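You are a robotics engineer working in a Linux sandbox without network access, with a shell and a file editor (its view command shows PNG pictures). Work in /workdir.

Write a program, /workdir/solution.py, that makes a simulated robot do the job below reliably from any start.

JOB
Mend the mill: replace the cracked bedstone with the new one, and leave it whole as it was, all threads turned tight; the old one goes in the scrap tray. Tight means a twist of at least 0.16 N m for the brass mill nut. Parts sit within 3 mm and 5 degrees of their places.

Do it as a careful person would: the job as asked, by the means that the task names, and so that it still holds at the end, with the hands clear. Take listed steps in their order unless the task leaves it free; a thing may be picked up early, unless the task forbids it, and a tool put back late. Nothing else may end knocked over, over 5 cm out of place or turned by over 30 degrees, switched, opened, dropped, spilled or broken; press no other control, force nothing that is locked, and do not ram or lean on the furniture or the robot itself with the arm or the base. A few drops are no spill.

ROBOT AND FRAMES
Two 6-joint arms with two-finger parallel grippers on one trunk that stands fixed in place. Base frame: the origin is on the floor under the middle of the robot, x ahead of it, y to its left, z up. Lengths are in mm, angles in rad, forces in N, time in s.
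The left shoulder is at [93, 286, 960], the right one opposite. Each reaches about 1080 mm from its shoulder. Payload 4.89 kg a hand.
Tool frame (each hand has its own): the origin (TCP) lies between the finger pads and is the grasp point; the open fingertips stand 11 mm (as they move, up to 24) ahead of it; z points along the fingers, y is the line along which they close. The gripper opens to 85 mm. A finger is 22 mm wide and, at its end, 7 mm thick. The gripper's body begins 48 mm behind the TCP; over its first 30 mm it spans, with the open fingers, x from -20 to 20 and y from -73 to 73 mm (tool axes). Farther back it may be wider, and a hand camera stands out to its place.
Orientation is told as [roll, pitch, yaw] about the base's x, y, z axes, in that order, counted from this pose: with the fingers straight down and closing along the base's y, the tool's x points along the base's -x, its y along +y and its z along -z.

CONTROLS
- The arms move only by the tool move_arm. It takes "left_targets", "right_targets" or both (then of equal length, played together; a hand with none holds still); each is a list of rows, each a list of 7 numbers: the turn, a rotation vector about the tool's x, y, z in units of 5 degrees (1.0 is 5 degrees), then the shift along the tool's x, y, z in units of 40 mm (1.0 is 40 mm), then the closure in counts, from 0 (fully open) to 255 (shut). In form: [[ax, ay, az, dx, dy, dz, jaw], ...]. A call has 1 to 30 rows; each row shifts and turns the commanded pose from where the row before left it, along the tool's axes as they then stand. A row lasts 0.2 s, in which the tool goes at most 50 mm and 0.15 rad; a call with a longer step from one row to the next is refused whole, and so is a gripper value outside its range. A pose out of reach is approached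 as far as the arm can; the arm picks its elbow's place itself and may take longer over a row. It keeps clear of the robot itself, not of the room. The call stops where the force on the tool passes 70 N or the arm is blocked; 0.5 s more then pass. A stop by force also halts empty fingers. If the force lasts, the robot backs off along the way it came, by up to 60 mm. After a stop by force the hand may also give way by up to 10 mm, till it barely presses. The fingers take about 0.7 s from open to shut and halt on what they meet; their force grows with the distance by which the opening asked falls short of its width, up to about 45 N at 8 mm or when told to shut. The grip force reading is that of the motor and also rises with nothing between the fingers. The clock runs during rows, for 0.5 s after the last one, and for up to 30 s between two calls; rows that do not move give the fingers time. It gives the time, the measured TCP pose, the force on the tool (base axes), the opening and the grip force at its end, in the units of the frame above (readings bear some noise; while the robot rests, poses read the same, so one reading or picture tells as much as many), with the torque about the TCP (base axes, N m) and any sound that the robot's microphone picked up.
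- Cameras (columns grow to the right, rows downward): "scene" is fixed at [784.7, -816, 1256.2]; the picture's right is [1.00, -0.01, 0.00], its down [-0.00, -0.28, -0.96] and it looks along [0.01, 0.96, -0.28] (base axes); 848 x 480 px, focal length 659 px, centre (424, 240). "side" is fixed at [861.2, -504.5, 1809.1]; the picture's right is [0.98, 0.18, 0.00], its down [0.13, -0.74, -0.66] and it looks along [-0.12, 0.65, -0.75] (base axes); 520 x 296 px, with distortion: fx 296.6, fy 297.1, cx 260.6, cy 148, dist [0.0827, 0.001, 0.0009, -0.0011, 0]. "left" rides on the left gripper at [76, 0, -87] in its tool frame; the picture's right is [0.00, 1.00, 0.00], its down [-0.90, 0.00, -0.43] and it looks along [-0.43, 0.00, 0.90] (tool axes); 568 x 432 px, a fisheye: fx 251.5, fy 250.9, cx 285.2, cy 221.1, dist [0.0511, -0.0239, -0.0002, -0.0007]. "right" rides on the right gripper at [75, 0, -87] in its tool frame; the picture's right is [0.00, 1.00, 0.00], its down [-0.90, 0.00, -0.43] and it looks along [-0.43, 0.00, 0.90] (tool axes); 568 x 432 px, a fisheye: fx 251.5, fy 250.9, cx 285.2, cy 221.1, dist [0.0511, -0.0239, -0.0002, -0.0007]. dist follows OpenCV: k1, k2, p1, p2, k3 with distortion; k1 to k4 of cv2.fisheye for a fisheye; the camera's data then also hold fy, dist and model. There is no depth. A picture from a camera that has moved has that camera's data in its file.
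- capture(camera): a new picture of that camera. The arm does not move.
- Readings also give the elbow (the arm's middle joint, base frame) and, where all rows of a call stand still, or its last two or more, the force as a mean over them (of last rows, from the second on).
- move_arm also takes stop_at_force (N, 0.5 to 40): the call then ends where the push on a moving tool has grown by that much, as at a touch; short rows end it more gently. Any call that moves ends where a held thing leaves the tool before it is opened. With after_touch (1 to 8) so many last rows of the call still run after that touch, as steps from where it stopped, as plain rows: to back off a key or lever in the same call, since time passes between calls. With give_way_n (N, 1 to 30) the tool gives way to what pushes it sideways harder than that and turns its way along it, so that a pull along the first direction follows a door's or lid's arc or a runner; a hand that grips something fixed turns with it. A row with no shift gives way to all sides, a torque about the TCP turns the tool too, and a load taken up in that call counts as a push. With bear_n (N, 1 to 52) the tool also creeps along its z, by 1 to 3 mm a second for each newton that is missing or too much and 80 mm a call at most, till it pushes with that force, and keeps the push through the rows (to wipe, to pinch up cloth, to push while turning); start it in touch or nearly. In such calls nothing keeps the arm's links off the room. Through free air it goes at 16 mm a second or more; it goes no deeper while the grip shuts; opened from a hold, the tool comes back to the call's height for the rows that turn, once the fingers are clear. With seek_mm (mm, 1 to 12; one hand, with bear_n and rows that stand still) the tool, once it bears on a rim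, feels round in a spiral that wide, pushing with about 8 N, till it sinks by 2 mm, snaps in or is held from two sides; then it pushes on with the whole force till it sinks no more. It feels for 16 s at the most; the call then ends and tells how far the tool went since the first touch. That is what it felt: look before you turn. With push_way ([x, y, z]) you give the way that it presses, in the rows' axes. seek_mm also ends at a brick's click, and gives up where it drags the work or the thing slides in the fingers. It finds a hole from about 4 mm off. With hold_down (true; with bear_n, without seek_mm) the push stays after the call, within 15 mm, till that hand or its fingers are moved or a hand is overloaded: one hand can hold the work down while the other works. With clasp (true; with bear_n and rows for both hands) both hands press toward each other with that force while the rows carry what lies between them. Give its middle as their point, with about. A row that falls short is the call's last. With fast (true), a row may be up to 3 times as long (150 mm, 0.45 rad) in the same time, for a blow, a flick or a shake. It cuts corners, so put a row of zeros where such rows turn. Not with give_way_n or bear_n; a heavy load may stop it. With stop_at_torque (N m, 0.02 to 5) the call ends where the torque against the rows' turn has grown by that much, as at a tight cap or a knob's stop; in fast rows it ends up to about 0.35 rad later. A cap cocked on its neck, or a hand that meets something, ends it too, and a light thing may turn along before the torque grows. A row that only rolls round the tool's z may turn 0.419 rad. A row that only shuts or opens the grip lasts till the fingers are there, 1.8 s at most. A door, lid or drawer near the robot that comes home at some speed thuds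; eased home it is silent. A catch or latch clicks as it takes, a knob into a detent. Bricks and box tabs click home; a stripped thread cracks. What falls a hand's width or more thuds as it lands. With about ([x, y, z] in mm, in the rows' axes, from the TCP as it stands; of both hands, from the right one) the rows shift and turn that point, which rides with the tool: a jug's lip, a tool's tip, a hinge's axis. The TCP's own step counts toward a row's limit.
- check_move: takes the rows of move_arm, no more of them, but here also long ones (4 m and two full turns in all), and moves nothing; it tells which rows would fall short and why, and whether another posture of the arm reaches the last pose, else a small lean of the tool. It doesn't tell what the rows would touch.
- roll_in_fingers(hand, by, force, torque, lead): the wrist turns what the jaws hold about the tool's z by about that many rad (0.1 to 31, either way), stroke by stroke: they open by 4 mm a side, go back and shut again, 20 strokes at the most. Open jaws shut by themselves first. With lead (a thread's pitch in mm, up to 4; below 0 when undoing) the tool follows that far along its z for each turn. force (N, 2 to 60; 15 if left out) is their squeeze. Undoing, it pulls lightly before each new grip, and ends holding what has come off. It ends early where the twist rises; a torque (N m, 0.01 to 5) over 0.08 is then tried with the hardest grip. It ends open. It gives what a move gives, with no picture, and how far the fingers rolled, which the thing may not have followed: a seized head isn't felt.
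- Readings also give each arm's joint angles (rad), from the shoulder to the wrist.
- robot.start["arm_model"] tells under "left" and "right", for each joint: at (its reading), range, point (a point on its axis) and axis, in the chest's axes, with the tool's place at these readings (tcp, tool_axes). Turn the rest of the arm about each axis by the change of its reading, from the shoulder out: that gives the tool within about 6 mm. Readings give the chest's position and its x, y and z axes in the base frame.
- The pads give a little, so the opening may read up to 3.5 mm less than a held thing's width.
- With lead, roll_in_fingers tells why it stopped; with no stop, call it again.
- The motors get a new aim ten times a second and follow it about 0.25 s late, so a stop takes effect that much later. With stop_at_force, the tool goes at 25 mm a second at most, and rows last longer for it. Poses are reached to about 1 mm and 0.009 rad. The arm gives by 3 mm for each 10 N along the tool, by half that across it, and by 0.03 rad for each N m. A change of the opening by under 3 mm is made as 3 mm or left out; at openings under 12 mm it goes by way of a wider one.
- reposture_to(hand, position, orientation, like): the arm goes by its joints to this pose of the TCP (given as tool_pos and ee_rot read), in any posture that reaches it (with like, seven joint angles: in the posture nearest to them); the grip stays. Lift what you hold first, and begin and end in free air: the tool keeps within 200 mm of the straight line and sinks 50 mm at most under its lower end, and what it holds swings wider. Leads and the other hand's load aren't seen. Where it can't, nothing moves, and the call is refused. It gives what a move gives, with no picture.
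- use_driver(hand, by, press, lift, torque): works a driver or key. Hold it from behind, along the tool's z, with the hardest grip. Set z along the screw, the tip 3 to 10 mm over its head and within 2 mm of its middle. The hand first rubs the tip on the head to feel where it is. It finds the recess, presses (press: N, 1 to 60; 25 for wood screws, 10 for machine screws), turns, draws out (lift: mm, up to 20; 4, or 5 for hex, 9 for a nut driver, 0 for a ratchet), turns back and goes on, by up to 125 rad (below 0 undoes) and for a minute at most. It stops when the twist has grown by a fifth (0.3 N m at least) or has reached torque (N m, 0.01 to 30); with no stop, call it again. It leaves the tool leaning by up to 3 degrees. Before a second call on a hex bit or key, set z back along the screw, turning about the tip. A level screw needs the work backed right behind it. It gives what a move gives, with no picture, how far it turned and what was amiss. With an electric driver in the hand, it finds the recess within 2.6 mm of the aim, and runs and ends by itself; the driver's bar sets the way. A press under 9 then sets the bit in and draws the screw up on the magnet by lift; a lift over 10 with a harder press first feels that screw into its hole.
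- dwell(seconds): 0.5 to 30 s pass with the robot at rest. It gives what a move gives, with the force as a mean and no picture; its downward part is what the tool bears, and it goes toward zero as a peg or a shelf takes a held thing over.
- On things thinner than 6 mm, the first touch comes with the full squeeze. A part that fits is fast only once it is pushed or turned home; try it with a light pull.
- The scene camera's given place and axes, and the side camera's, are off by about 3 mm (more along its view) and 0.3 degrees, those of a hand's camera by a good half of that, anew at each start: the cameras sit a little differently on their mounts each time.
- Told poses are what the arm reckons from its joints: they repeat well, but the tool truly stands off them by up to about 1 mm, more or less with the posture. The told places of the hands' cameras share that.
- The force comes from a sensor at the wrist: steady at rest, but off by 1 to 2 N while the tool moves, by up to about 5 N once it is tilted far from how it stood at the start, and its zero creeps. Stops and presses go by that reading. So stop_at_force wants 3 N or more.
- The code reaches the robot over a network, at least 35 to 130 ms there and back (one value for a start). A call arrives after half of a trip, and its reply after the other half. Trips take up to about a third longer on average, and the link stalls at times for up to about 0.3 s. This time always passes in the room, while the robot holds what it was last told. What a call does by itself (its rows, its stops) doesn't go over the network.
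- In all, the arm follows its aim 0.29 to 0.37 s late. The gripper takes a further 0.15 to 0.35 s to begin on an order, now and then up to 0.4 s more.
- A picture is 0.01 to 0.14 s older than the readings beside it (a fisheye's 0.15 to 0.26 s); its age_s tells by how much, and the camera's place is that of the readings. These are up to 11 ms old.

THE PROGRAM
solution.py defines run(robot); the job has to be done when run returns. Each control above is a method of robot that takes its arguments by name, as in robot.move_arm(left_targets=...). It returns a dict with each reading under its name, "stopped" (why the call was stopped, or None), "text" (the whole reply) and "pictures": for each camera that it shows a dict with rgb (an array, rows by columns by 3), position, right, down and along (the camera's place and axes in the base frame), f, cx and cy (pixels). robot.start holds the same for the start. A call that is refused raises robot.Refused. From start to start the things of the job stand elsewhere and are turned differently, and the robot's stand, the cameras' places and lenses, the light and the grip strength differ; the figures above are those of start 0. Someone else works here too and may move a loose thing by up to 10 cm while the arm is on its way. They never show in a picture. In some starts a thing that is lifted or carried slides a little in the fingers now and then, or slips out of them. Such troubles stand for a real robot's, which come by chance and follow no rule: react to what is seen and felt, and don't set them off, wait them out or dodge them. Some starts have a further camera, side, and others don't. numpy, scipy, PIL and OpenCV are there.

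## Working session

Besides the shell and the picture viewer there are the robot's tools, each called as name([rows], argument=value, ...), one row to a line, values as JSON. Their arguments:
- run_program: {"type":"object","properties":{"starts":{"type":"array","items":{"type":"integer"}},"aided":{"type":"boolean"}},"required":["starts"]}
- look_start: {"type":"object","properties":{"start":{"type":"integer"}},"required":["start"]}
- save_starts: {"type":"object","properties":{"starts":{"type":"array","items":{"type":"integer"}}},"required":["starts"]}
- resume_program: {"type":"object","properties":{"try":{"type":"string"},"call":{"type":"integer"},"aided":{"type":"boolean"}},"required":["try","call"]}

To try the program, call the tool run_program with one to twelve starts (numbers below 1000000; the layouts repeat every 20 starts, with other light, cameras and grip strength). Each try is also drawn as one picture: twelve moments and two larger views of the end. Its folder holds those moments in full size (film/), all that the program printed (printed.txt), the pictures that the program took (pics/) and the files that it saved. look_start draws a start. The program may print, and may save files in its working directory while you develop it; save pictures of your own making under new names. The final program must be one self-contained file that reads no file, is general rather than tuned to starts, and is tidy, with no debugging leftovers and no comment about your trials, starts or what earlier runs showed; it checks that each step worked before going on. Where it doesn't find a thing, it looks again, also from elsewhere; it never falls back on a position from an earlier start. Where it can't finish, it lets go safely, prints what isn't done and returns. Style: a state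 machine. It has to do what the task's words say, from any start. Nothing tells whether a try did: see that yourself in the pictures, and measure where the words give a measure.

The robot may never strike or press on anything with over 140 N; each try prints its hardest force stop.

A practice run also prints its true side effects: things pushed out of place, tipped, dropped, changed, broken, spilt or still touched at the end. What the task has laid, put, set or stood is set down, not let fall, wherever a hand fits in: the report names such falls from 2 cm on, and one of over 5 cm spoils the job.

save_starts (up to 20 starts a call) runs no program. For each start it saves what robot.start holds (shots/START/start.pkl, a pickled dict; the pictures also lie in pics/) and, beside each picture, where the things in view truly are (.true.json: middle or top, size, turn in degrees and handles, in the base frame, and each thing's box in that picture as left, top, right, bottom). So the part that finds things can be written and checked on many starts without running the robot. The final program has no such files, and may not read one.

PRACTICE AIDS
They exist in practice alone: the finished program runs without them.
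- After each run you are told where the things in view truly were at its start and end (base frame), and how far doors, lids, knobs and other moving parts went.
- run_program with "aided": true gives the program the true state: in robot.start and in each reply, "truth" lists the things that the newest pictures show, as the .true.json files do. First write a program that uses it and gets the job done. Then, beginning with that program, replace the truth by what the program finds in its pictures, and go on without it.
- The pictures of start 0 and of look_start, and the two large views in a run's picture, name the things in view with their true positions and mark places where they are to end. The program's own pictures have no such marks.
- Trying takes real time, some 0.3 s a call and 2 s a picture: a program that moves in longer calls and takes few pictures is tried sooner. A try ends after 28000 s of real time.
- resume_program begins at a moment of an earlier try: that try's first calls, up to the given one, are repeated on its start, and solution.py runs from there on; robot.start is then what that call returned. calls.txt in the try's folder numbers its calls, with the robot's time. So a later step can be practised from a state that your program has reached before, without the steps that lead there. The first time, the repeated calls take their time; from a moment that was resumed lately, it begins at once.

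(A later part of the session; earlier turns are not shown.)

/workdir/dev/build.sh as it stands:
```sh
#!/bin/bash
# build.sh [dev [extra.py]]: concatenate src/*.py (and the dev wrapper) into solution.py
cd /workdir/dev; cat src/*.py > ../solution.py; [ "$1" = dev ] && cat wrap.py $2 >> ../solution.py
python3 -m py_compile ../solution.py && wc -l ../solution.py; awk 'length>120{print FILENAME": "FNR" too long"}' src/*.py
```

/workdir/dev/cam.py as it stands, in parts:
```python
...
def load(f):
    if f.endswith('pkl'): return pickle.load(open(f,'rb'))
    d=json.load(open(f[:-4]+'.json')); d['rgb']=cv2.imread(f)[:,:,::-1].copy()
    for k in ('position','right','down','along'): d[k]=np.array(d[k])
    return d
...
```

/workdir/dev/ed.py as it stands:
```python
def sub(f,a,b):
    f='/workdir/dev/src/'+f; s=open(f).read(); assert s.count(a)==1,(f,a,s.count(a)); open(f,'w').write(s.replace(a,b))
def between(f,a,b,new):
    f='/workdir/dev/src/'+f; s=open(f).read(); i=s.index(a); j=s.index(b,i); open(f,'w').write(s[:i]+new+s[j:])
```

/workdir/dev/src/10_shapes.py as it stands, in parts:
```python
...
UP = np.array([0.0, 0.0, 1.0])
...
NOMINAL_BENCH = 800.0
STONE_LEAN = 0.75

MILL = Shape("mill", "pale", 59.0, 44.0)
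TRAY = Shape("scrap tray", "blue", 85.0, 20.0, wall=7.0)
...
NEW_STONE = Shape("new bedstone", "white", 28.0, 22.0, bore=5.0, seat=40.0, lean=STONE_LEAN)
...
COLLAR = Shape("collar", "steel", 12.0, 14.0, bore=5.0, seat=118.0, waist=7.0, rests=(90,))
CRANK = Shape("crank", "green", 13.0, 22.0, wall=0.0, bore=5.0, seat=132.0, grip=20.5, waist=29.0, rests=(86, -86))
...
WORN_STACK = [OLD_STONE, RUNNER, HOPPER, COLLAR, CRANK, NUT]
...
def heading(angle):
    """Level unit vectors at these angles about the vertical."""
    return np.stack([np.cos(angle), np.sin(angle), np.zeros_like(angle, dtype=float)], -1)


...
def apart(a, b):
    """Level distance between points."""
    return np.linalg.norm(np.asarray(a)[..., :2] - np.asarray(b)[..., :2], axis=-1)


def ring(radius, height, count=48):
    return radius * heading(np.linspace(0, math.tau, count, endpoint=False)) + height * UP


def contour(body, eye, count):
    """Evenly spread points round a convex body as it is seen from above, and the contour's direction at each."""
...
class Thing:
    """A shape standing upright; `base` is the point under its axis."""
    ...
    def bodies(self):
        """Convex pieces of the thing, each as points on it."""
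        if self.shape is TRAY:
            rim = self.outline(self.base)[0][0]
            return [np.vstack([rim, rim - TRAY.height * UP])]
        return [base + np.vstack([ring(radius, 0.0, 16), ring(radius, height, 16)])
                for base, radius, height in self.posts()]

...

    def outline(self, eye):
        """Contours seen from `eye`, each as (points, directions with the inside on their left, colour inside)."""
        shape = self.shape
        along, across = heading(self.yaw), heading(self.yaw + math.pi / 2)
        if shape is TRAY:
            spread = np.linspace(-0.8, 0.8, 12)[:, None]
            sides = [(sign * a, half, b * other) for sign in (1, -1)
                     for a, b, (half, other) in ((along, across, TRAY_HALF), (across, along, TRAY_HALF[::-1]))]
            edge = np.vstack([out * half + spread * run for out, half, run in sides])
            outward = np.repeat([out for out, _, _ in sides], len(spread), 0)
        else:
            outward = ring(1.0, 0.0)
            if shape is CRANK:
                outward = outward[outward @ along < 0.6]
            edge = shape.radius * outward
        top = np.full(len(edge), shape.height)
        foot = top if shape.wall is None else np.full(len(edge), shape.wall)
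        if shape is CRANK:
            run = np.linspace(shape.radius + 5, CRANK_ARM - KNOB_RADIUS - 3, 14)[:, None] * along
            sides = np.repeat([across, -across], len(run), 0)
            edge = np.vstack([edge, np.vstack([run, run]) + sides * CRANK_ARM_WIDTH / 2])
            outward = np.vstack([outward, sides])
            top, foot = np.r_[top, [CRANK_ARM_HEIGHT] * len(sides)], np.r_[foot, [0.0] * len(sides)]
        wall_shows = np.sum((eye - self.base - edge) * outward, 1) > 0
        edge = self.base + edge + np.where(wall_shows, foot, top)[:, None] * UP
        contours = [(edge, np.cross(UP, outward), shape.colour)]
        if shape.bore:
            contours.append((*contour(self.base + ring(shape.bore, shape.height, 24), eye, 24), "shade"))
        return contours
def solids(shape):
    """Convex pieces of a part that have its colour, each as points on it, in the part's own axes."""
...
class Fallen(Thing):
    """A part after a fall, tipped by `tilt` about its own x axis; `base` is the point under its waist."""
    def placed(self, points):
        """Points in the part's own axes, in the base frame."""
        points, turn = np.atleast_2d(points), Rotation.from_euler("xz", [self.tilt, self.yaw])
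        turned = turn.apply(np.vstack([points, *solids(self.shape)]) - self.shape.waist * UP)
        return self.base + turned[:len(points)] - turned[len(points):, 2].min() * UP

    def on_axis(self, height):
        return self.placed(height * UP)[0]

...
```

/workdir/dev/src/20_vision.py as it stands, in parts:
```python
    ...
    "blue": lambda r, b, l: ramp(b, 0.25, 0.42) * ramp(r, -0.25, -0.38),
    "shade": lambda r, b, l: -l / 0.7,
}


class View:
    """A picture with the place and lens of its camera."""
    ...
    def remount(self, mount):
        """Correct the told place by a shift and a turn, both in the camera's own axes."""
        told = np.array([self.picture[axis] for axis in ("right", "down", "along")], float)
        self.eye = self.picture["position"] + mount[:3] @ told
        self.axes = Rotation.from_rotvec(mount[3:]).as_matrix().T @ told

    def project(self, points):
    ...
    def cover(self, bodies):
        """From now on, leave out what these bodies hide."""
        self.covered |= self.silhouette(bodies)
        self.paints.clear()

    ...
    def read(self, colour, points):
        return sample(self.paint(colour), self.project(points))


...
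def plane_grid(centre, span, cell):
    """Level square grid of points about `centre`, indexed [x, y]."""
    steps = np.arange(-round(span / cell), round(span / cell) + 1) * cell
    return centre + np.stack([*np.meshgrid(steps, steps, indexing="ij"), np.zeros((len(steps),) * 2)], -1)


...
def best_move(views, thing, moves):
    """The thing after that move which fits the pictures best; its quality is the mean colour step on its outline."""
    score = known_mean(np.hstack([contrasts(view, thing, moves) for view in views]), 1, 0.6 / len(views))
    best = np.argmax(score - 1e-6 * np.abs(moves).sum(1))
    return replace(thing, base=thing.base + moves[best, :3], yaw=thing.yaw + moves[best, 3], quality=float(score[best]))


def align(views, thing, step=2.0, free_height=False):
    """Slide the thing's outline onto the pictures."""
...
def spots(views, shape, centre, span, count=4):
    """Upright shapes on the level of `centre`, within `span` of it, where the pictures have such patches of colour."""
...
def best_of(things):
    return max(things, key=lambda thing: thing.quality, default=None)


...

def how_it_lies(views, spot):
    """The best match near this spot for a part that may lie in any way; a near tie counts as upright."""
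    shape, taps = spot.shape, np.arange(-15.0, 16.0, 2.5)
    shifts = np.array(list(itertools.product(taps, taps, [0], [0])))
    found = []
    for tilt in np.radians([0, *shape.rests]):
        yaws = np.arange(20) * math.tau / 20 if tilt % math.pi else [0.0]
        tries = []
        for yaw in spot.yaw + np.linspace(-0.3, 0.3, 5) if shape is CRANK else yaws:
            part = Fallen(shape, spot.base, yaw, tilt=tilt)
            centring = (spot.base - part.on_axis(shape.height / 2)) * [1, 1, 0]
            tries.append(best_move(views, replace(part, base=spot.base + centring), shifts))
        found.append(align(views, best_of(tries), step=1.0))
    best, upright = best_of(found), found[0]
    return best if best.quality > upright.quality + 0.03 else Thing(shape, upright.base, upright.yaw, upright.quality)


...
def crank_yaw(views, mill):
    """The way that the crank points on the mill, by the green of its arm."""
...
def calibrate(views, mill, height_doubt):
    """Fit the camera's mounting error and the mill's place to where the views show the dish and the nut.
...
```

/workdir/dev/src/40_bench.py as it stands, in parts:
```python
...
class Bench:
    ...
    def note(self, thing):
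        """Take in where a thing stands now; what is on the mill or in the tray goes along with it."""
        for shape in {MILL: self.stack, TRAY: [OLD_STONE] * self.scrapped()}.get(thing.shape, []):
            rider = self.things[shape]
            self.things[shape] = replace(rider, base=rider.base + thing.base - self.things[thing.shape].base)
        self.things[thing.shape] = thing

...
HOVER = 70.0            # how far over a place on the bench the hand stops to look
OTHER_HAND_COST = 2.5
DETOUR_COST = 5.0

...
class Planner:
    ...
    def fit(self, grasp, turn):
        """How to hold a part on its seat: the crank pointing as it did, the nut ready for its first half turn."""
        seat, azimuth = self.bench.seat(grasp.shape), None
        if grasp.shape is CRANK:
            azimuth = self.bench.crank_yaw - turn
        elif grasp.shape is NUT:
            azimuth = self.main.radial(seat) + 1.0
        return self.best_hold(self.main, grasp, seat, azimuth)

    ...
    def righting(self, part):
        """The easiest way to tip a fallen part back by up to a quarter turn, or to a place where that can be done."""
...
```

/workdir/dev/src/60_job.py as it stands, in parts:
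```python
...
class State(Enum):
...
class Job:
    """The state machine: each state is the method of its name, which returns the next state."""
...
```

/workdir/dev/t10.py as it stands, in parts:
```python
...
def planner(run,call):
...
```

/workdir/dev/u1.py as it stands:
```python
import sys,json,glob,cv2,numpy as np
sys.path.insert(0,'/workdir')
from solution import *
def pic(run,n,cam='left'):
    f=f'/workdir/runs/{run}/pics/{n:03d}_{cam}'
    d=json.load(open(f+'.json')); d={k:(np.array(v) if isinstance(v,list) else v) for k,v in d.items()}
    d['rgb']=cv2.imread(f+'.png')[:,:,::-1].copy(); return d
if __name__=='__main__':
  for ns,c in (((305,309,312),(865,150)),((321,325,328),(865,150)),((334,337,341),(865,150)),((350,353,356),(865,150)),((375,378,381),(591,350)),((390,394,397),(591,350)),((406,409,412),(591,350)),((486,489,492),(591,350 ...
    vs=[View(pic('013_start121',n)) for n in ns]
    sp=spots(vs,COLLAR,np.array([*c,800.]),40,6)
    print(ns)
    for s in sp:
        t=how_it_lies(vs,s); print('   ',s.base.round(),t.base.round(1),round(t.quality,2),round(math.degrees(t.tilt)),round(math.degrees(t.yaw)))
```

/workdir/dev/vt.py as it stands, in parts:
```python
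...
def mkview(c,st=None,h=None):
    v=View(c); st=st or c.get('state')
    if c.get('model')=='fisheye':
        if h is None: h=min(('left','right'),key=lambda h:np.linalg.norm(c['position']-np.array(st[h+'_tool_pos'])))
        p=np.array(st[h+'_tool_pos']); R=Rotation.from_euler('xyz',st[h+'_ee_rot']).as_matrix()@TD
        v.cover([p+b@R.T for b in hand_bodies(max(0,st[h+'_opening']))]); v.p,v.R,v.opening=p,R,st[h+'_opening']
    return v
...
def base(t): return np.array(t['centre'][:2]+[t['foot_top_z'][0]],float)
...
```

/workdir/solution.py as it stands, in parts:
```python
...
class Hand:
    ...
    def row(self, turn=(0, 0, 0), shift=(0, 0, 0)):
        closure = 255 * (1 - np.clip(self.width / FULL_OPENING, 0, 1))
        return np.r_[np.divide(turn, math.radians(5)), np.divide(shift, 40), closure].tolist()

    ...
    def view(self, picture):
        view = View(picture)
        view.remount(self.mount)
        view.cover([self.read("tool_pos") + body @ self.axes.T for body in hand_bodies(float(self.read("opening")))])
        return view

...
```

```bash
cd /workdir/dev; cat > u4.py <<'E'
import pickle,glob,numpy as np
for r in sorted(glob.glob('/workdir/runs/01[012]*')):
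    L=pickle.load(open(r+'/log.pkl','rb')); se=None; seq=[]; y0=None
    for e in L:
        if e['kind']!='call': se=e; continue
        T={t['name']:t for t in e['reply'].get('truth') or []}
        c=T.get('green crank'); m=T.get('green mill')
        if not c or not m: continue
        if y0 is None: y0=c['yaw']; m0=m['yaw']
        if se.get('errand') and 'new bedstone' in se['things'] and se['things']['new bedstone'][0][2]>830 and 945<c['centre'][2]<958 or se['name']=='inspect':
            k=(se['name'][:3]+':'+(se['errand'][1][:2] if se.get('errand') else ''),int((c['yaw']-y0+180)%360-180),c['tilt'])
            if not seq or seq[-1][1]!=k[1] or seq[-1][0]!=k[0]: seq.append(k)
    s=[]; last=None
    for a,b,t in seq:
        if b!=last: s.append(f'{a}{b:+d}(t{t})'); last=b
    print(r[-8:].split('t')[-1],' '.join(s),'mill',int(m['yaw']-m0) if m else '?')
E
python3 u4.py | cut -c1-160; python3 - <<'E'
import sys; sys.path.insert(0,'/workdir/dev')
from u1 import *
import os
run='013_start126'; m=np.array([779,186,800.])
ns=sorted(int(os.path.basename(f)[:3]) for f in glob.glob(f'/workdir/runs/{run}/pics/*_left.json'))[1:]
vs=[View(pic(run,n)) for n in ns[:5]]; mount,mill=calibrate(vs,Thing(MILL,m),0.3)
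for n in ns:
    if n<330: continue
    v=View(pic(run,n)); v.remount(mount)
    if apart(v.eye,m)<110 and v.eye[2]<1110: print(n,v.eye.round(),round(math.degrees(crank_yaw([v],mill))))
E
```

```text
77 thr:cr-1(t0) thr:nu+0(t5) scr:nu-1(t4) mill 0
78 thr:cr+1(t0) thr:cr+0(t4) thr:nu+1(t5) mill 1
79 thr:cr+0(t1) scr:nu-1(t3) mill 0
80 thr:cr+1(t0) scr:nu+0(t5) scr:nu-1(t4) mill 0
81 thr:cr-2(t0) thr:cr-1(t4) thr:nu+0(t4) scr:nu-1(t4) mill 0
82 thr:cr+1(t0) thr:cr+0(t4) thr:nu+1(t4) scr:nu+0(t5) scr:nu-1(t3) mill 0
83 thr:cr-1(t0) thr:cr-2(t4) scr:nu-1(t4) scr:nu-2(t3) mill 0
84  mill 0
85 thr:cr+1(t0) thr:cr+0(t4) scr:nu-1(t4) mill 0
86 thr:cr+0(t5) scr:nu-1(t4) ins:-4(t4) mill 0
87 thr:cr-1(t0) scr:nu+0(t5) mill 0
88 thr:cr-1(t0) thr:nu+0(t4) scr:nu+1(t3) scr:nu+0(t3) mill 0
100 thr:cr+2(t0) scr:nu+1(t4) scr:nu+0(t5) scr:nu-1(t4) mill 0
89 thr:cr+1(t0) scr:nu+0(t4) mill 1
90 thr:cr-1(t0) scr:nu+0(t5) scr:nu-1(t4) scr:nu-2(t3) mill 0
91 thr:cr+0(t0) thr:cr+1(t4) scr:nu+0(t4) mill 0
92 thr:cr-1(t0) thr:cr+0(t5) scr:nu-1(t4) mill 0
93 thr:cr-1(t0) scr:nu+0(t5) scr:nu-1(t4) scr:nu-2(t3) mill 0
94 thr:cr+0(t0) thr:cr-1(t4) thr:nu+0(t5) scr:nu-1(t4) scr:nu-2(t3) mill 0
95 thr:cr+0(t0) thr:nu+1(t5) scr:nu+0(t5) scr:nu-1(t4) scr:nu-2(t4) mill 0
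96 thr:cr-1(t1) thr:cr+0(t4) scr:nu-1(t4) mill 0
97 thr:cr+1(t0) thr:cr+0(t4) scr:nu-1(t4) mill 0
98 thr:cr-1(t0) thr:nu+0(t4) scr:nu+1(t5) scr:nu+0(t5) scr:nu-1(t3) mill 0
99  mill 0
101 thr:cr-3(t0) thr:cr-2(t4) thr:nu-1(t4) scr:nu+0(t5) scr:nu-1(t4) scr:nu-2(t3) mill 0
102 thr:cr-1(t0) thr:cr+0(t4) scr:nu-1(t4) mill 0
103 thr:cr-3(t0) thr:cr-2(t4) thr:nu-1(t5) scr:nu-2(t3) mill 0
104 thr:cr+0(t0) scr:nu-1(t4) mill 0
105 thr:cr+1(t1) thr:cr+0(t4) ins:-2(t3) mill 0
106 thr:cr-1(t0) scr:nu+0(t5) scr:nu-1(t5) scr:nu-2(t3) mill -1
107 thr:cr+1(t0) thr:nu+0(t5) scr:nu-1(t4) scr:nu+0(t3) scr:nu-1(t3) mill 0
108 thr:cr+1(t0) thr:nu+0(t5) scr:nu-1(t3) scr:nu+0(t3) scr:nu-1(t3) scr:nu-2(t3) mill 0
109 thr:cr+2(t0) thr:cr+1(t4) thr:nu+0(t5) scr:nu-1(t3) mill 0
110 thr:cr-1(t0) thr:cr+0(t5) scr:nu-1(t4) scr:nu+0(t3) scr:nu-1(t3) mill 0
111 thr:cr+1(t0) thr:cr+0(t4) mill 0
114 thr:cr-1(t0) scr:nu+0(t5) scr:nu-1(t4) mill 0
334 [ 706.  200. 1106.] 105
344 [818. 125. 985.] -41
352 [ 763.  260. 1107.] -90
368 [ 731.  132. 1105.] -76
439 [ 850.  209. 1100.] -83
445 [ 707.  200. 1105.] -81
504 [ 763.  261. 1107.] -78
512 [ 763.  260. 1106.] -90
529 [ 730.  132. 1106.] -76
602 [ 850.  209. 1100.] -81
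```

```bash
cd /workdir/dev; cp -r src src_old4; cp ../solution.py solution_run013.py; python3 - <<'E'
from ed import sub
sub('10_shapes.py','''    def outline(self, eye):
        shape = self.shape
        contours = [(*contour(self.placed(piece), eye, 40), shape.colour) for piece in solids(shape)]
''','''    def gleam(self, eye):
        """Points on that strip of a lying part's polished wall which mirrors the room, where the rest mirrors wood."""
        ends, across = [self.on_axis(0.0), self.on_axis(self.shape.height)], heading(self.yaw)
        sight = eye - ends[0]
        angles = math.atan2(sight @ across, sight[2]) / 2 + np.linspace(-GLEAM, GLEAM, 7)[:, None]
        return np.vstack([end + self.shape.radius * (np.sin(angles) * across + np.cos(angles) * UP) for end in ends])

    def outline(self, eye):
        shape = self.shape
        if shape is COLLAR and self.tilt:
            return [(*contour(self.gleam(eye), eye, 40), shape.colour)]
        contours = [(*contour(self.placed(piece), eye, 40), shape.colour) for piece in solids(shape)]
''')
sub('10_shapes.py','''STONE_LEAN = 0.75
''','''STONE_LEAN = 0.75
GLEAM = math.pi / 4
''')
sub('20_vision.py','''def how_it_lies(views, spot):''','''def across_streaks(views, centre):
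    """The level direction across the streaks of light that run along a polished wall at this point."""
    grid = plane_grid(centre, 14, 1.0)
    slopes = np.array([np.gradient(view.read("glint", grid)) for view in views])
    return np.angle(np.nansum((slopes[:, 0] + 1j * slopes[:, 1]) ** 2)) / 2


def how_it_lies(views, spot):''')
sub('20_vision.py','''        yaws = np.arange(20) * math.tau / 20 if tilt % math.pi else [0.0]
        tries = []
        for yaw in spot.yaw + np.linspace(-0.3, 0.3, 5) if shape is CRANK else yaws:
''','''        if shape is CRANK:
            yaws = spot.yaw + np.linspace(-0.3, 0.3, 5)
        elif shape is COLLAR:
            yaws = [across_streaks(views, spot.base + 2 * shape.radius * UP)]
        else:
            yaws = np.arange(20) * math.tau / 20 if tilt % math.pi else [0.0]
        tries = []
        for yaw in yaws:
''')
sub('20_vision.py','''    "shade": lambda r, b, l: -l / 0.7,
''','''    "shade": lambda r, b, l: -l / 0.7,
    "glint": lambda r, b, l: np.exp(l),
''')
E
./build.sh; python3 u1.py | grep -v "0\.[01][0-9]* "; cat > u5.py <<'E'
from u1 import *
import solution as S
G=(((305,309,312),(873,162)),((350,353,356),(873,162)),((375,378,381),(591,350)),((486,489,492),(591,350)))
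for g in (0.55,0.65,0.72,0.785,0.87):
    S.GLEAM=g; o=[]
    for ns,c in G:
        vs=[View(pic('013_start121',n)) for n in ns]; t=how_it_lies(vs,Thing(COLLAR,np.array([*c,800.])))
        o.append('%.2f/%d/%d'%(t.quality,math.degrees(t.yaw),math.degrees(across_streaks(vs,t.base+24*UP))))
    print(g,o)
S.GLEAM=0.72; ims=[]
for ns,c in G:
    vs=[View(pic('013_start121',n)) for n in ns]; t=how_it_lies(vs,Thing(COLLAR,np.array([*c,800.]))); row=[]
    for v in vs:
        p=v.project(np.array([*c,812.])).round().astype(int)-20
        a=cv2.resize(v.picture['rgb'][p[1]:p[1]+40,p[0]:p[0]+40,::-1],None,fx=6,fy=6,interpolation=cv2.INTER_CUBIC)
        for P,col in ((t.outline(v.eye)[0][0],(255,0,255)),(contour(t.placed(solids(COLLAR)[0]),v.eye,40)[0],(255,255,0))):
            for u in v.project(P): cv2.circle(a,tuple(((u-p+.5)*6).round().astype(int).tolist()),1,col,-1)
        row.append(a)
    ims.append(np.hstack(row))
cv2.imwrite('/tmp/m2.png',np.vstack([np.hstack(ims[:2]),np.hstack(ims[2:])]))
E
python3 u5.py
```

```text
1594 ../solution.py
(305, 309, 312)
    [871. 162. 800.] [871.6 161.8 800. ] 0.59 90 22
(321, 325, 328)
    [871. 162. 800.] [872.  161.8 800. ] 0.55 90 27
(334, 337, 341)
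    [873. 162. 800.] [872. 162. 800.] 0.51 90 25
(350, 353, 356)
    [873. 162. 800.] [872.5 161.5 800. ] 0.55 90 19
(375, 378, 381)
    [591. 350. 800.] [590.8 350.3 800. ] 0.56 90 -77
(390, 394, 397)
    [591. 350. 800.] [591.  350.5 800. ] 0.59 90 -82
(406, 409, 412)
    [591. 350. 800.] [590.8 350.8 800. ] 0.54 90 -77
(486, 489, 492)
    [591. 350. 800.] [591.  349.5 800. ] 0.61 90 -78
(384, 387)
    [591. 348. 800.] [590.8 347.2 800. ] 0.47 90 -80
(331,)
    [873. 162. 800.] [872.5 163.6 800. ] 0.45 90 27
    [853. 112. 800.] [853.8 109.  800. ] 0.24 0 6
    [827. 144. 800.] [827.3 144.4 800. ] 0.2 90 61
0.55 ['0.57/26/19', '0.52/13/24', '0.52/-87/-88', '0.56/-70/-81']
0.65 ['0.60/23/19', '0.55/16/24', '0.55/-79/-88', '0.58/-78/-82']
0.72 ['0.60/22/19', '0.56/15/24', '0.56/-78/-88', '0.60/-77/-82']
0.785 ['0.59/22/19', '0.55/19/24', '0.56/-77/-88', '0.61/-78/-82']
0.87 ['0.57/20/19', '0.54/18/24', '0.54/-76/-88', '0.61/-78/-82']
```

View /tmp/m2.png

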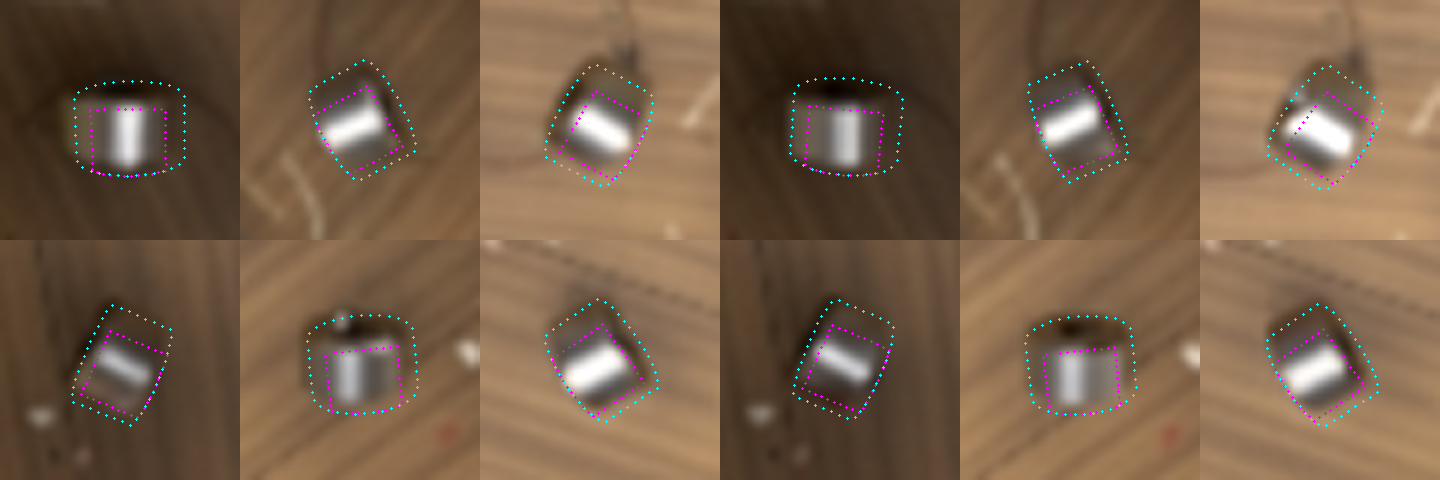

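```bash
cd /workdir/dev; python3 - <<'E'
from ed import sub
sub('40_bench.py','''            azimuth = self.bench.crank_yaw - turn
''','''            azimuth = self.bench.crank_yaw + CRANK_DRAG - turn
''')
sub('40_bench.py','''OTHER_HAND_COST = 2.5
''','''CRANK_DRAG = 0.025      # how far the nut turns the crank along as it gets tight
OTHER_HAND_COST = 2.5
''')
sub('10_shapes.py','''GLEAM = math.pi / 4
''','')
sub('10_shapes.py','''np.linspace(-GLEAM, GLEAM, 7)''','''np.linspace(-0.75, 0.75, 7)''')
E
./build.sh; cat > u6.py <<'E'
from vt import *
D=pickle.load(open('drops.pkl','rb'))
import collections
print(sorted(collections.Counter((d['name'][:6],d['t']['tilt']) for d in D).items()))
def both(vs,sp):
    out=[]
    for rests in ((),):
        pass
    t=how_it_lies(vs,sp)
    f=align(vs,best_move(vs,Fallen(COLLAR,sp.base,across_streaks(vs,sp.base+24*UP),tilt=math.pi/2),np.array(list(itertools.product(np.arange(-15,16,2.5),np.arange(-15,16,2.5),[0],[0])))),step=1.0)
    return t,f
for d in D:
    vs=[mkview(c,h=c['hand']) for c in d['cs']]
    for v in vs: v.remount(d['mount'])
    SH={s.name:s for s in [MILL,TRAY,NEW_STONE,*WORN_STACK]}
    things=[Thing(SH[k],*v) for k,v in d['se']['things'].items()]
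    c=np.r_[d['t']['centre'][:2],d['se']['things']['mill'][0][2]]
    if d['name']=='collar':
        sp=spots(vs[1:],COLLAR,c,30,1)[0]; t,f=both(vs[1:],sp)
        print(d['run'],'collar true tilt',d['t']['tilt'],'-> tilt %.0f q %.2f (lying q %.2f) err %.1f'%(math.degrees(t.tilt),t.quality,f.quality,apart(t.base,c)))
    else:
        for v in vs: v.cover([b for t in things+[Thing(SH[d['name']],c)] if t.shape is not TRAY for b in t.bodies()])
        F=[how_it_lies(vs[1:],s) for s in spots(vs[1:],COLLAR,c,200,6)]; b=best_of(F)
        if b and b.quality>0.33: print(d['run'],d['name'][:6],'false collar q %.2f tilt %.0f'%(b.quality,math.degrees(b.tilt)),b.base.round(),'d %.0f'%apart(b.base,c))
E
timeout 560 python3 u6.py 2>&1 | cut -c1-600 | head -60
cat > side1.py <<'E'

# ---- throwaway practice harness: set the parked collar gently on its side, so that the real search and righting run
MOST_ERRANDS=90
_left=3; _fake=False; _choose=Job.choose; _moved=Job.has_moved
def _choose2(job):
    global _left,_fake
    _fake=False; b=job.bench; c=b.things.get(COLLAR)
    if c and COLLAR not in b.stack and not c.tilt:
        if not _left: return State.DONE
        _left-=1; rng=np.random.default_rng(int(abs(c.base[0])*1000))
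        for _ in range(6):
            f=Fallen(COLLAR,c.base,rng.uniform(-3.14,3.14),tilt=math.pi/2); b.note(f); e=job.planner.righting(f)
            if e.onward is None and math.isfinite(e.cost): break
        _fake=True
    return _choose(job)
def _moved2(job,shape,tol): return False if _fake and shape is COLLAR else _moved(job,shape,tol)
Job.choose=_choose2; Job.has_moved=_moved2
E
```

```text
1594 ../solution.py
[(('collar', 0), 5), (('collar', 180), 4), (('cracke', 0), 6), (('cracke', 180), 3), (('crank', 0), 2), (('crank', 68), 1), (('crank', 86), 8), (('hopper', 0), 2), (('hopper', 66), 2), (('hopper', 160), 1), (('hopper', 163), 2), (('hopper', 180), 2), (('nut', 0), 6), (('nut', 90), 1), (('nut', 180), 4), (('runner', 0), 3), (('runner', 90), 1), (('runner', 180), 4)]
54 crank false collar q 0.47 tilt 90 [1129.  234.  800.] d 182
54 collar true tilt 180 -> tilt 0 q 0.67 (lying q 0.30) err 1.0
54 runner false collar q 0.34 tilt 90 [568. 234. 800.] d 147
55 crank false collar q 0.37 tilt 90 [851. 158. 800.] d 13
55 collar true tilt 0 -> tilt 0 q 0.62 (lying q 0.28) err 0.4
55 hopper false collar q 0.40 tilt 90 [882. 443. 800.] d 164
56 collar true tilt 0 -> tilt 0 q 0.65 (lying q 0.27) err 0.6
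56 hopper false collar q 0.41 tilt 90 [955. 370. 800.] d 138
57 nut false collar q 0.46 tilt 90 [ 887. -258.  800.] d 196
58 nut false collar q 0.39 tilt 90 [742. 110. 800.] d 168
58 crank false collar q 0.37 tilt 90 [671. -87. 800.] d 16
58 collar true tilt 0 -> tilt 0 q 0.57 (lying q 0.32) err 0.6
58 hopper false collar q 0.43 tilt 90 [ 836. -315.  800.] d 167
58 runner false collar q 0.45 tilt 90 [635. -95. 800.] d 187
59 nut false collar q 0.34 tilt 90 [741. 263. 800.] d 205
59 collar true tilt 180 -> tilt 0 q 0.63 (lying q 0.28) err 0.7
59 hopper false collar q 0.60 tilt 90 [616. 446. 800.] d 29
59 runner false collar q 0.50 tilt 90 [612. 442. 800.] d 185
60 collar true tilt 180 -> tilt 0 q 0.62 (lying q 0.25) err 0.5
60 cracke false collar q 0.56 tilt 90 [994. 281. 800.] d 186
61 collar true tilt 0 -> tilt 0 q 0.69 (lying q 0.34) err 2.0
61 hopper false collar q 0.42 tilt 90 [536. 492. 800.] d 107
61 runner false collar q 0.42 tilt 90 [847. 477. 800.] d 163
61 cracke false collar q 0.35 tilt 0 [522. 536. 800.] d 107
62 nut false collar q 0.48 tilt 90 [883. 438. 800.] d 203
62 crank false collar q 0.44 tilt 90 [652. 404. 800.] d 14
62 collar true tilt 180 -> tilt 0 q 0.65 (lying q 0.32) err 2.1
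62 runner false collar q 0.34 tilt 90 [667. 408. 800.] d 126
62 cracke false collar q 0.34 tilt 90 [679. 411. 800.] d 88
63 nut false collar q 0.42 tilt 90 [ 839. -310.  800.] d 165
63 collar true tilt 0 -> tilt 0 q 0.61 (lying q 0.36) err 0.9
63 hopper false collar q 0.39 tilt 90 [741. 110. 800.] d 163
63 cracke false collar q 0.41 tilt 90 [ 682. -221.  800.] d 167
64 crank false collar q 0.40 tilt 90 [954. 442. 800.] d 133
```

```bash
cd /workdir/dev; cat > u7.py <<'E'
from vt import *
import u1
D=pickle.load(open('drops.pkl','rb')); SH={s.name:s for s in [MILL,TRAY,NEW_STONE,*WORN_STACK]}
cases=[]
for d in D:
    if d['name']=='collar': continue
    vs=[mkview(c,h=c['hand']) for c in d['cs'][1:]]
    for v in vs: v.remount(d['mount'])
    things=[Thing(SH[k],*v) for k,v in d['se']['things'].items()]
    c=np.r_[d['t']['centre'][:2],d['se']['things']['mill'][0][2]]
    for v in vs: v.cover([b for t in things if t.shape is not TRAY for b in t.bodies()])
    for s in spots(vs,COLLAR,c,200,6):
        b=how_it_lies(vs,s)
        if b.quality>0.38 and b.tilt and apart(b.base,c)>45: cases.append((d['run'],False,[(v.picture,d['mount'],v.covered) for v in vs],b.base,b.yaw,b.quality))
for ns,c in (((305,309,312),(873,162)),((350,353,356),(873,162)),((375,378,381),(591,350)),((486,489,492),(591,350))):
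    vs=[View(u1.pic('013_start121',n)) for n in ns]; b=how_it_lies(vs,Thing(COLLAR,np.array([*c,800.])))
    cases.append(('121',True,[(v.picture,np.zeros(6),v.covered) for v in vs],b.base,b.yaw,b.quality))
pickle.dump(cases,open('collar_cases.pkl','wb'))
E
timeout 560 python3 u7.py 2>&1 | tail -3 | cut -c1-200; cat > u8.py <<'E'
from vt import *
ims=[]
for i,(run,true,ps,base,yaw,q) in enumerate(pickle.load(open('collar_cases.pkl','rb'))):
    vs=[]
    for p,m,cov in ps: v=View(p); v.remount(m); v.covered=cov; vs.append(v)
    t=Fallen(COLLAR,base,yaw,tilt=math.pi/2)
    g=plane_grid(base+24*UP,14,1.0); s=np.array([np.gradient(v.read('glint',g)) for v in vs]); z=s[:,0]+1j*s[:,1]
    coh=abs(np.nansum(z**2))/np.nansum(abs(z)**2)
    wood=np.nanmean([v.read('wood',base+ring(30,0)) for v in vs])
    print(i,run,true,'q %.2f coh %.2f wood round %.2f'%(q,coh,wood))
    v=max(vs,key=lambda v:np.isfinite(v.read('glint',g)).sum()); p=np.clip(v.project(base+12*UP).round().astype(int)-25,0,[518,382])
    a=cv2.resize(np.ascontiguousarray(v.picture['rgb'][p[1]:p[1]+50,p[0]:p[0]+50,::-1]),None,fx=3,fy=3,interpolation=cv2.INTER_CUBIC)
    for u in v.project(t.outline(v.eye)[0][0]): cv2.circle(a,tuple(((u-p+.5)*3).round().astype(int).tolist()),0,(255,0,255),-1)
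    cv2.putText(a,str(i),(2,12),0,.45,(0,255,255)); ims.append(a)
while len(ims)%8: ims.append(ims[0]*0)
cv2.imwrite('/tmp/m2.png',np.vstack([np.hstack(ims[i:i+8]) for i in range(0,len(ims),8)]))
E
python3 u8.py 2>&1 | cut -c1-100 | head -50
```

```text
0 54 False q 0.47 coh 0.23 wood round 0.73
1 55 False q 0.40 coh 0.12 wood round 0.35
2 56 False q 0.40 coh 0.35 wood round 0.44
3 56 False q 0.41 coh 0.15 wood round 0.29
4 57 False q 0.46 coh 0.12 wood round 0.32
5 58 False q 0.39 coh 0.21 wood round 0.42
6 58 False q 0.43 coh 0.09 wood round 0.33
7 58 False q 0.45 coh 0.13 wood round 0.91
8 59 False q 0.50 coh 0.41 wood round 0.99
9 60 False q 0.56 coh 0.32 wood round 0.24
10 60 False q 0.47 coh 0.29 wood round 0.25
11 60 False q 0.43 coh 0.95 wood round 0.53
12 60 False q 0.48 coh 0.94 wood round 0.78
13 60 False q 0.48 coh 0.94 wood round 0.78
14 61 False q 0.42 coh 0.71 wood round 0.81
15 61 False q 0.42 coh 0.12 wood round 0.35
16 62 False q 0.39 coh 0.64 wood round 0.22
17 62 False q 0.48 coh 0.14 wood round 0.31
18 63 False q 0.42 coh 0.09 wood round 0.33
19 63 False q 0.39 coh 0.10 wood round 0.50
20 64 False q 0.40 coh 0.16 wood round 0.35
21 121 True q 0.59 coh 0.27 wood round 0.92
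22 121 True q 0.55 coh 0.26 wood round 0.91
23 121 True q 0.56 coh 0.28 wood round 0.98
24 121 True q 0.61 coh 0.25 wood round 0.97
```

View /tmp/m2.png

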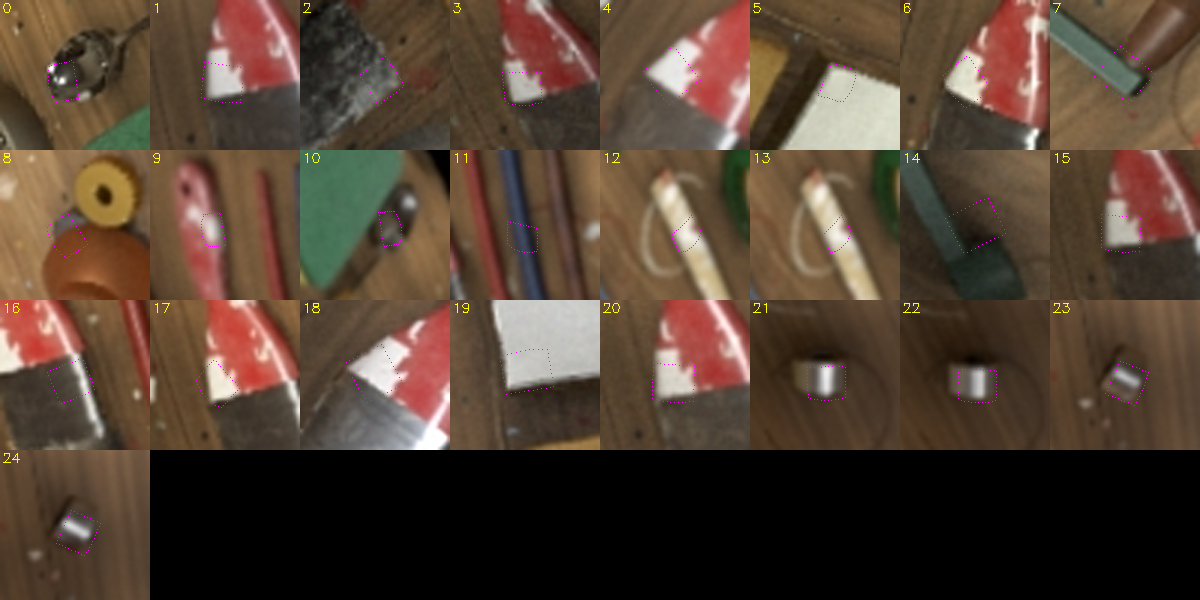

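```bash
cd /workdir/dev; ./build.sh dev side1.py
```

```text
1645 ../solution.py
```

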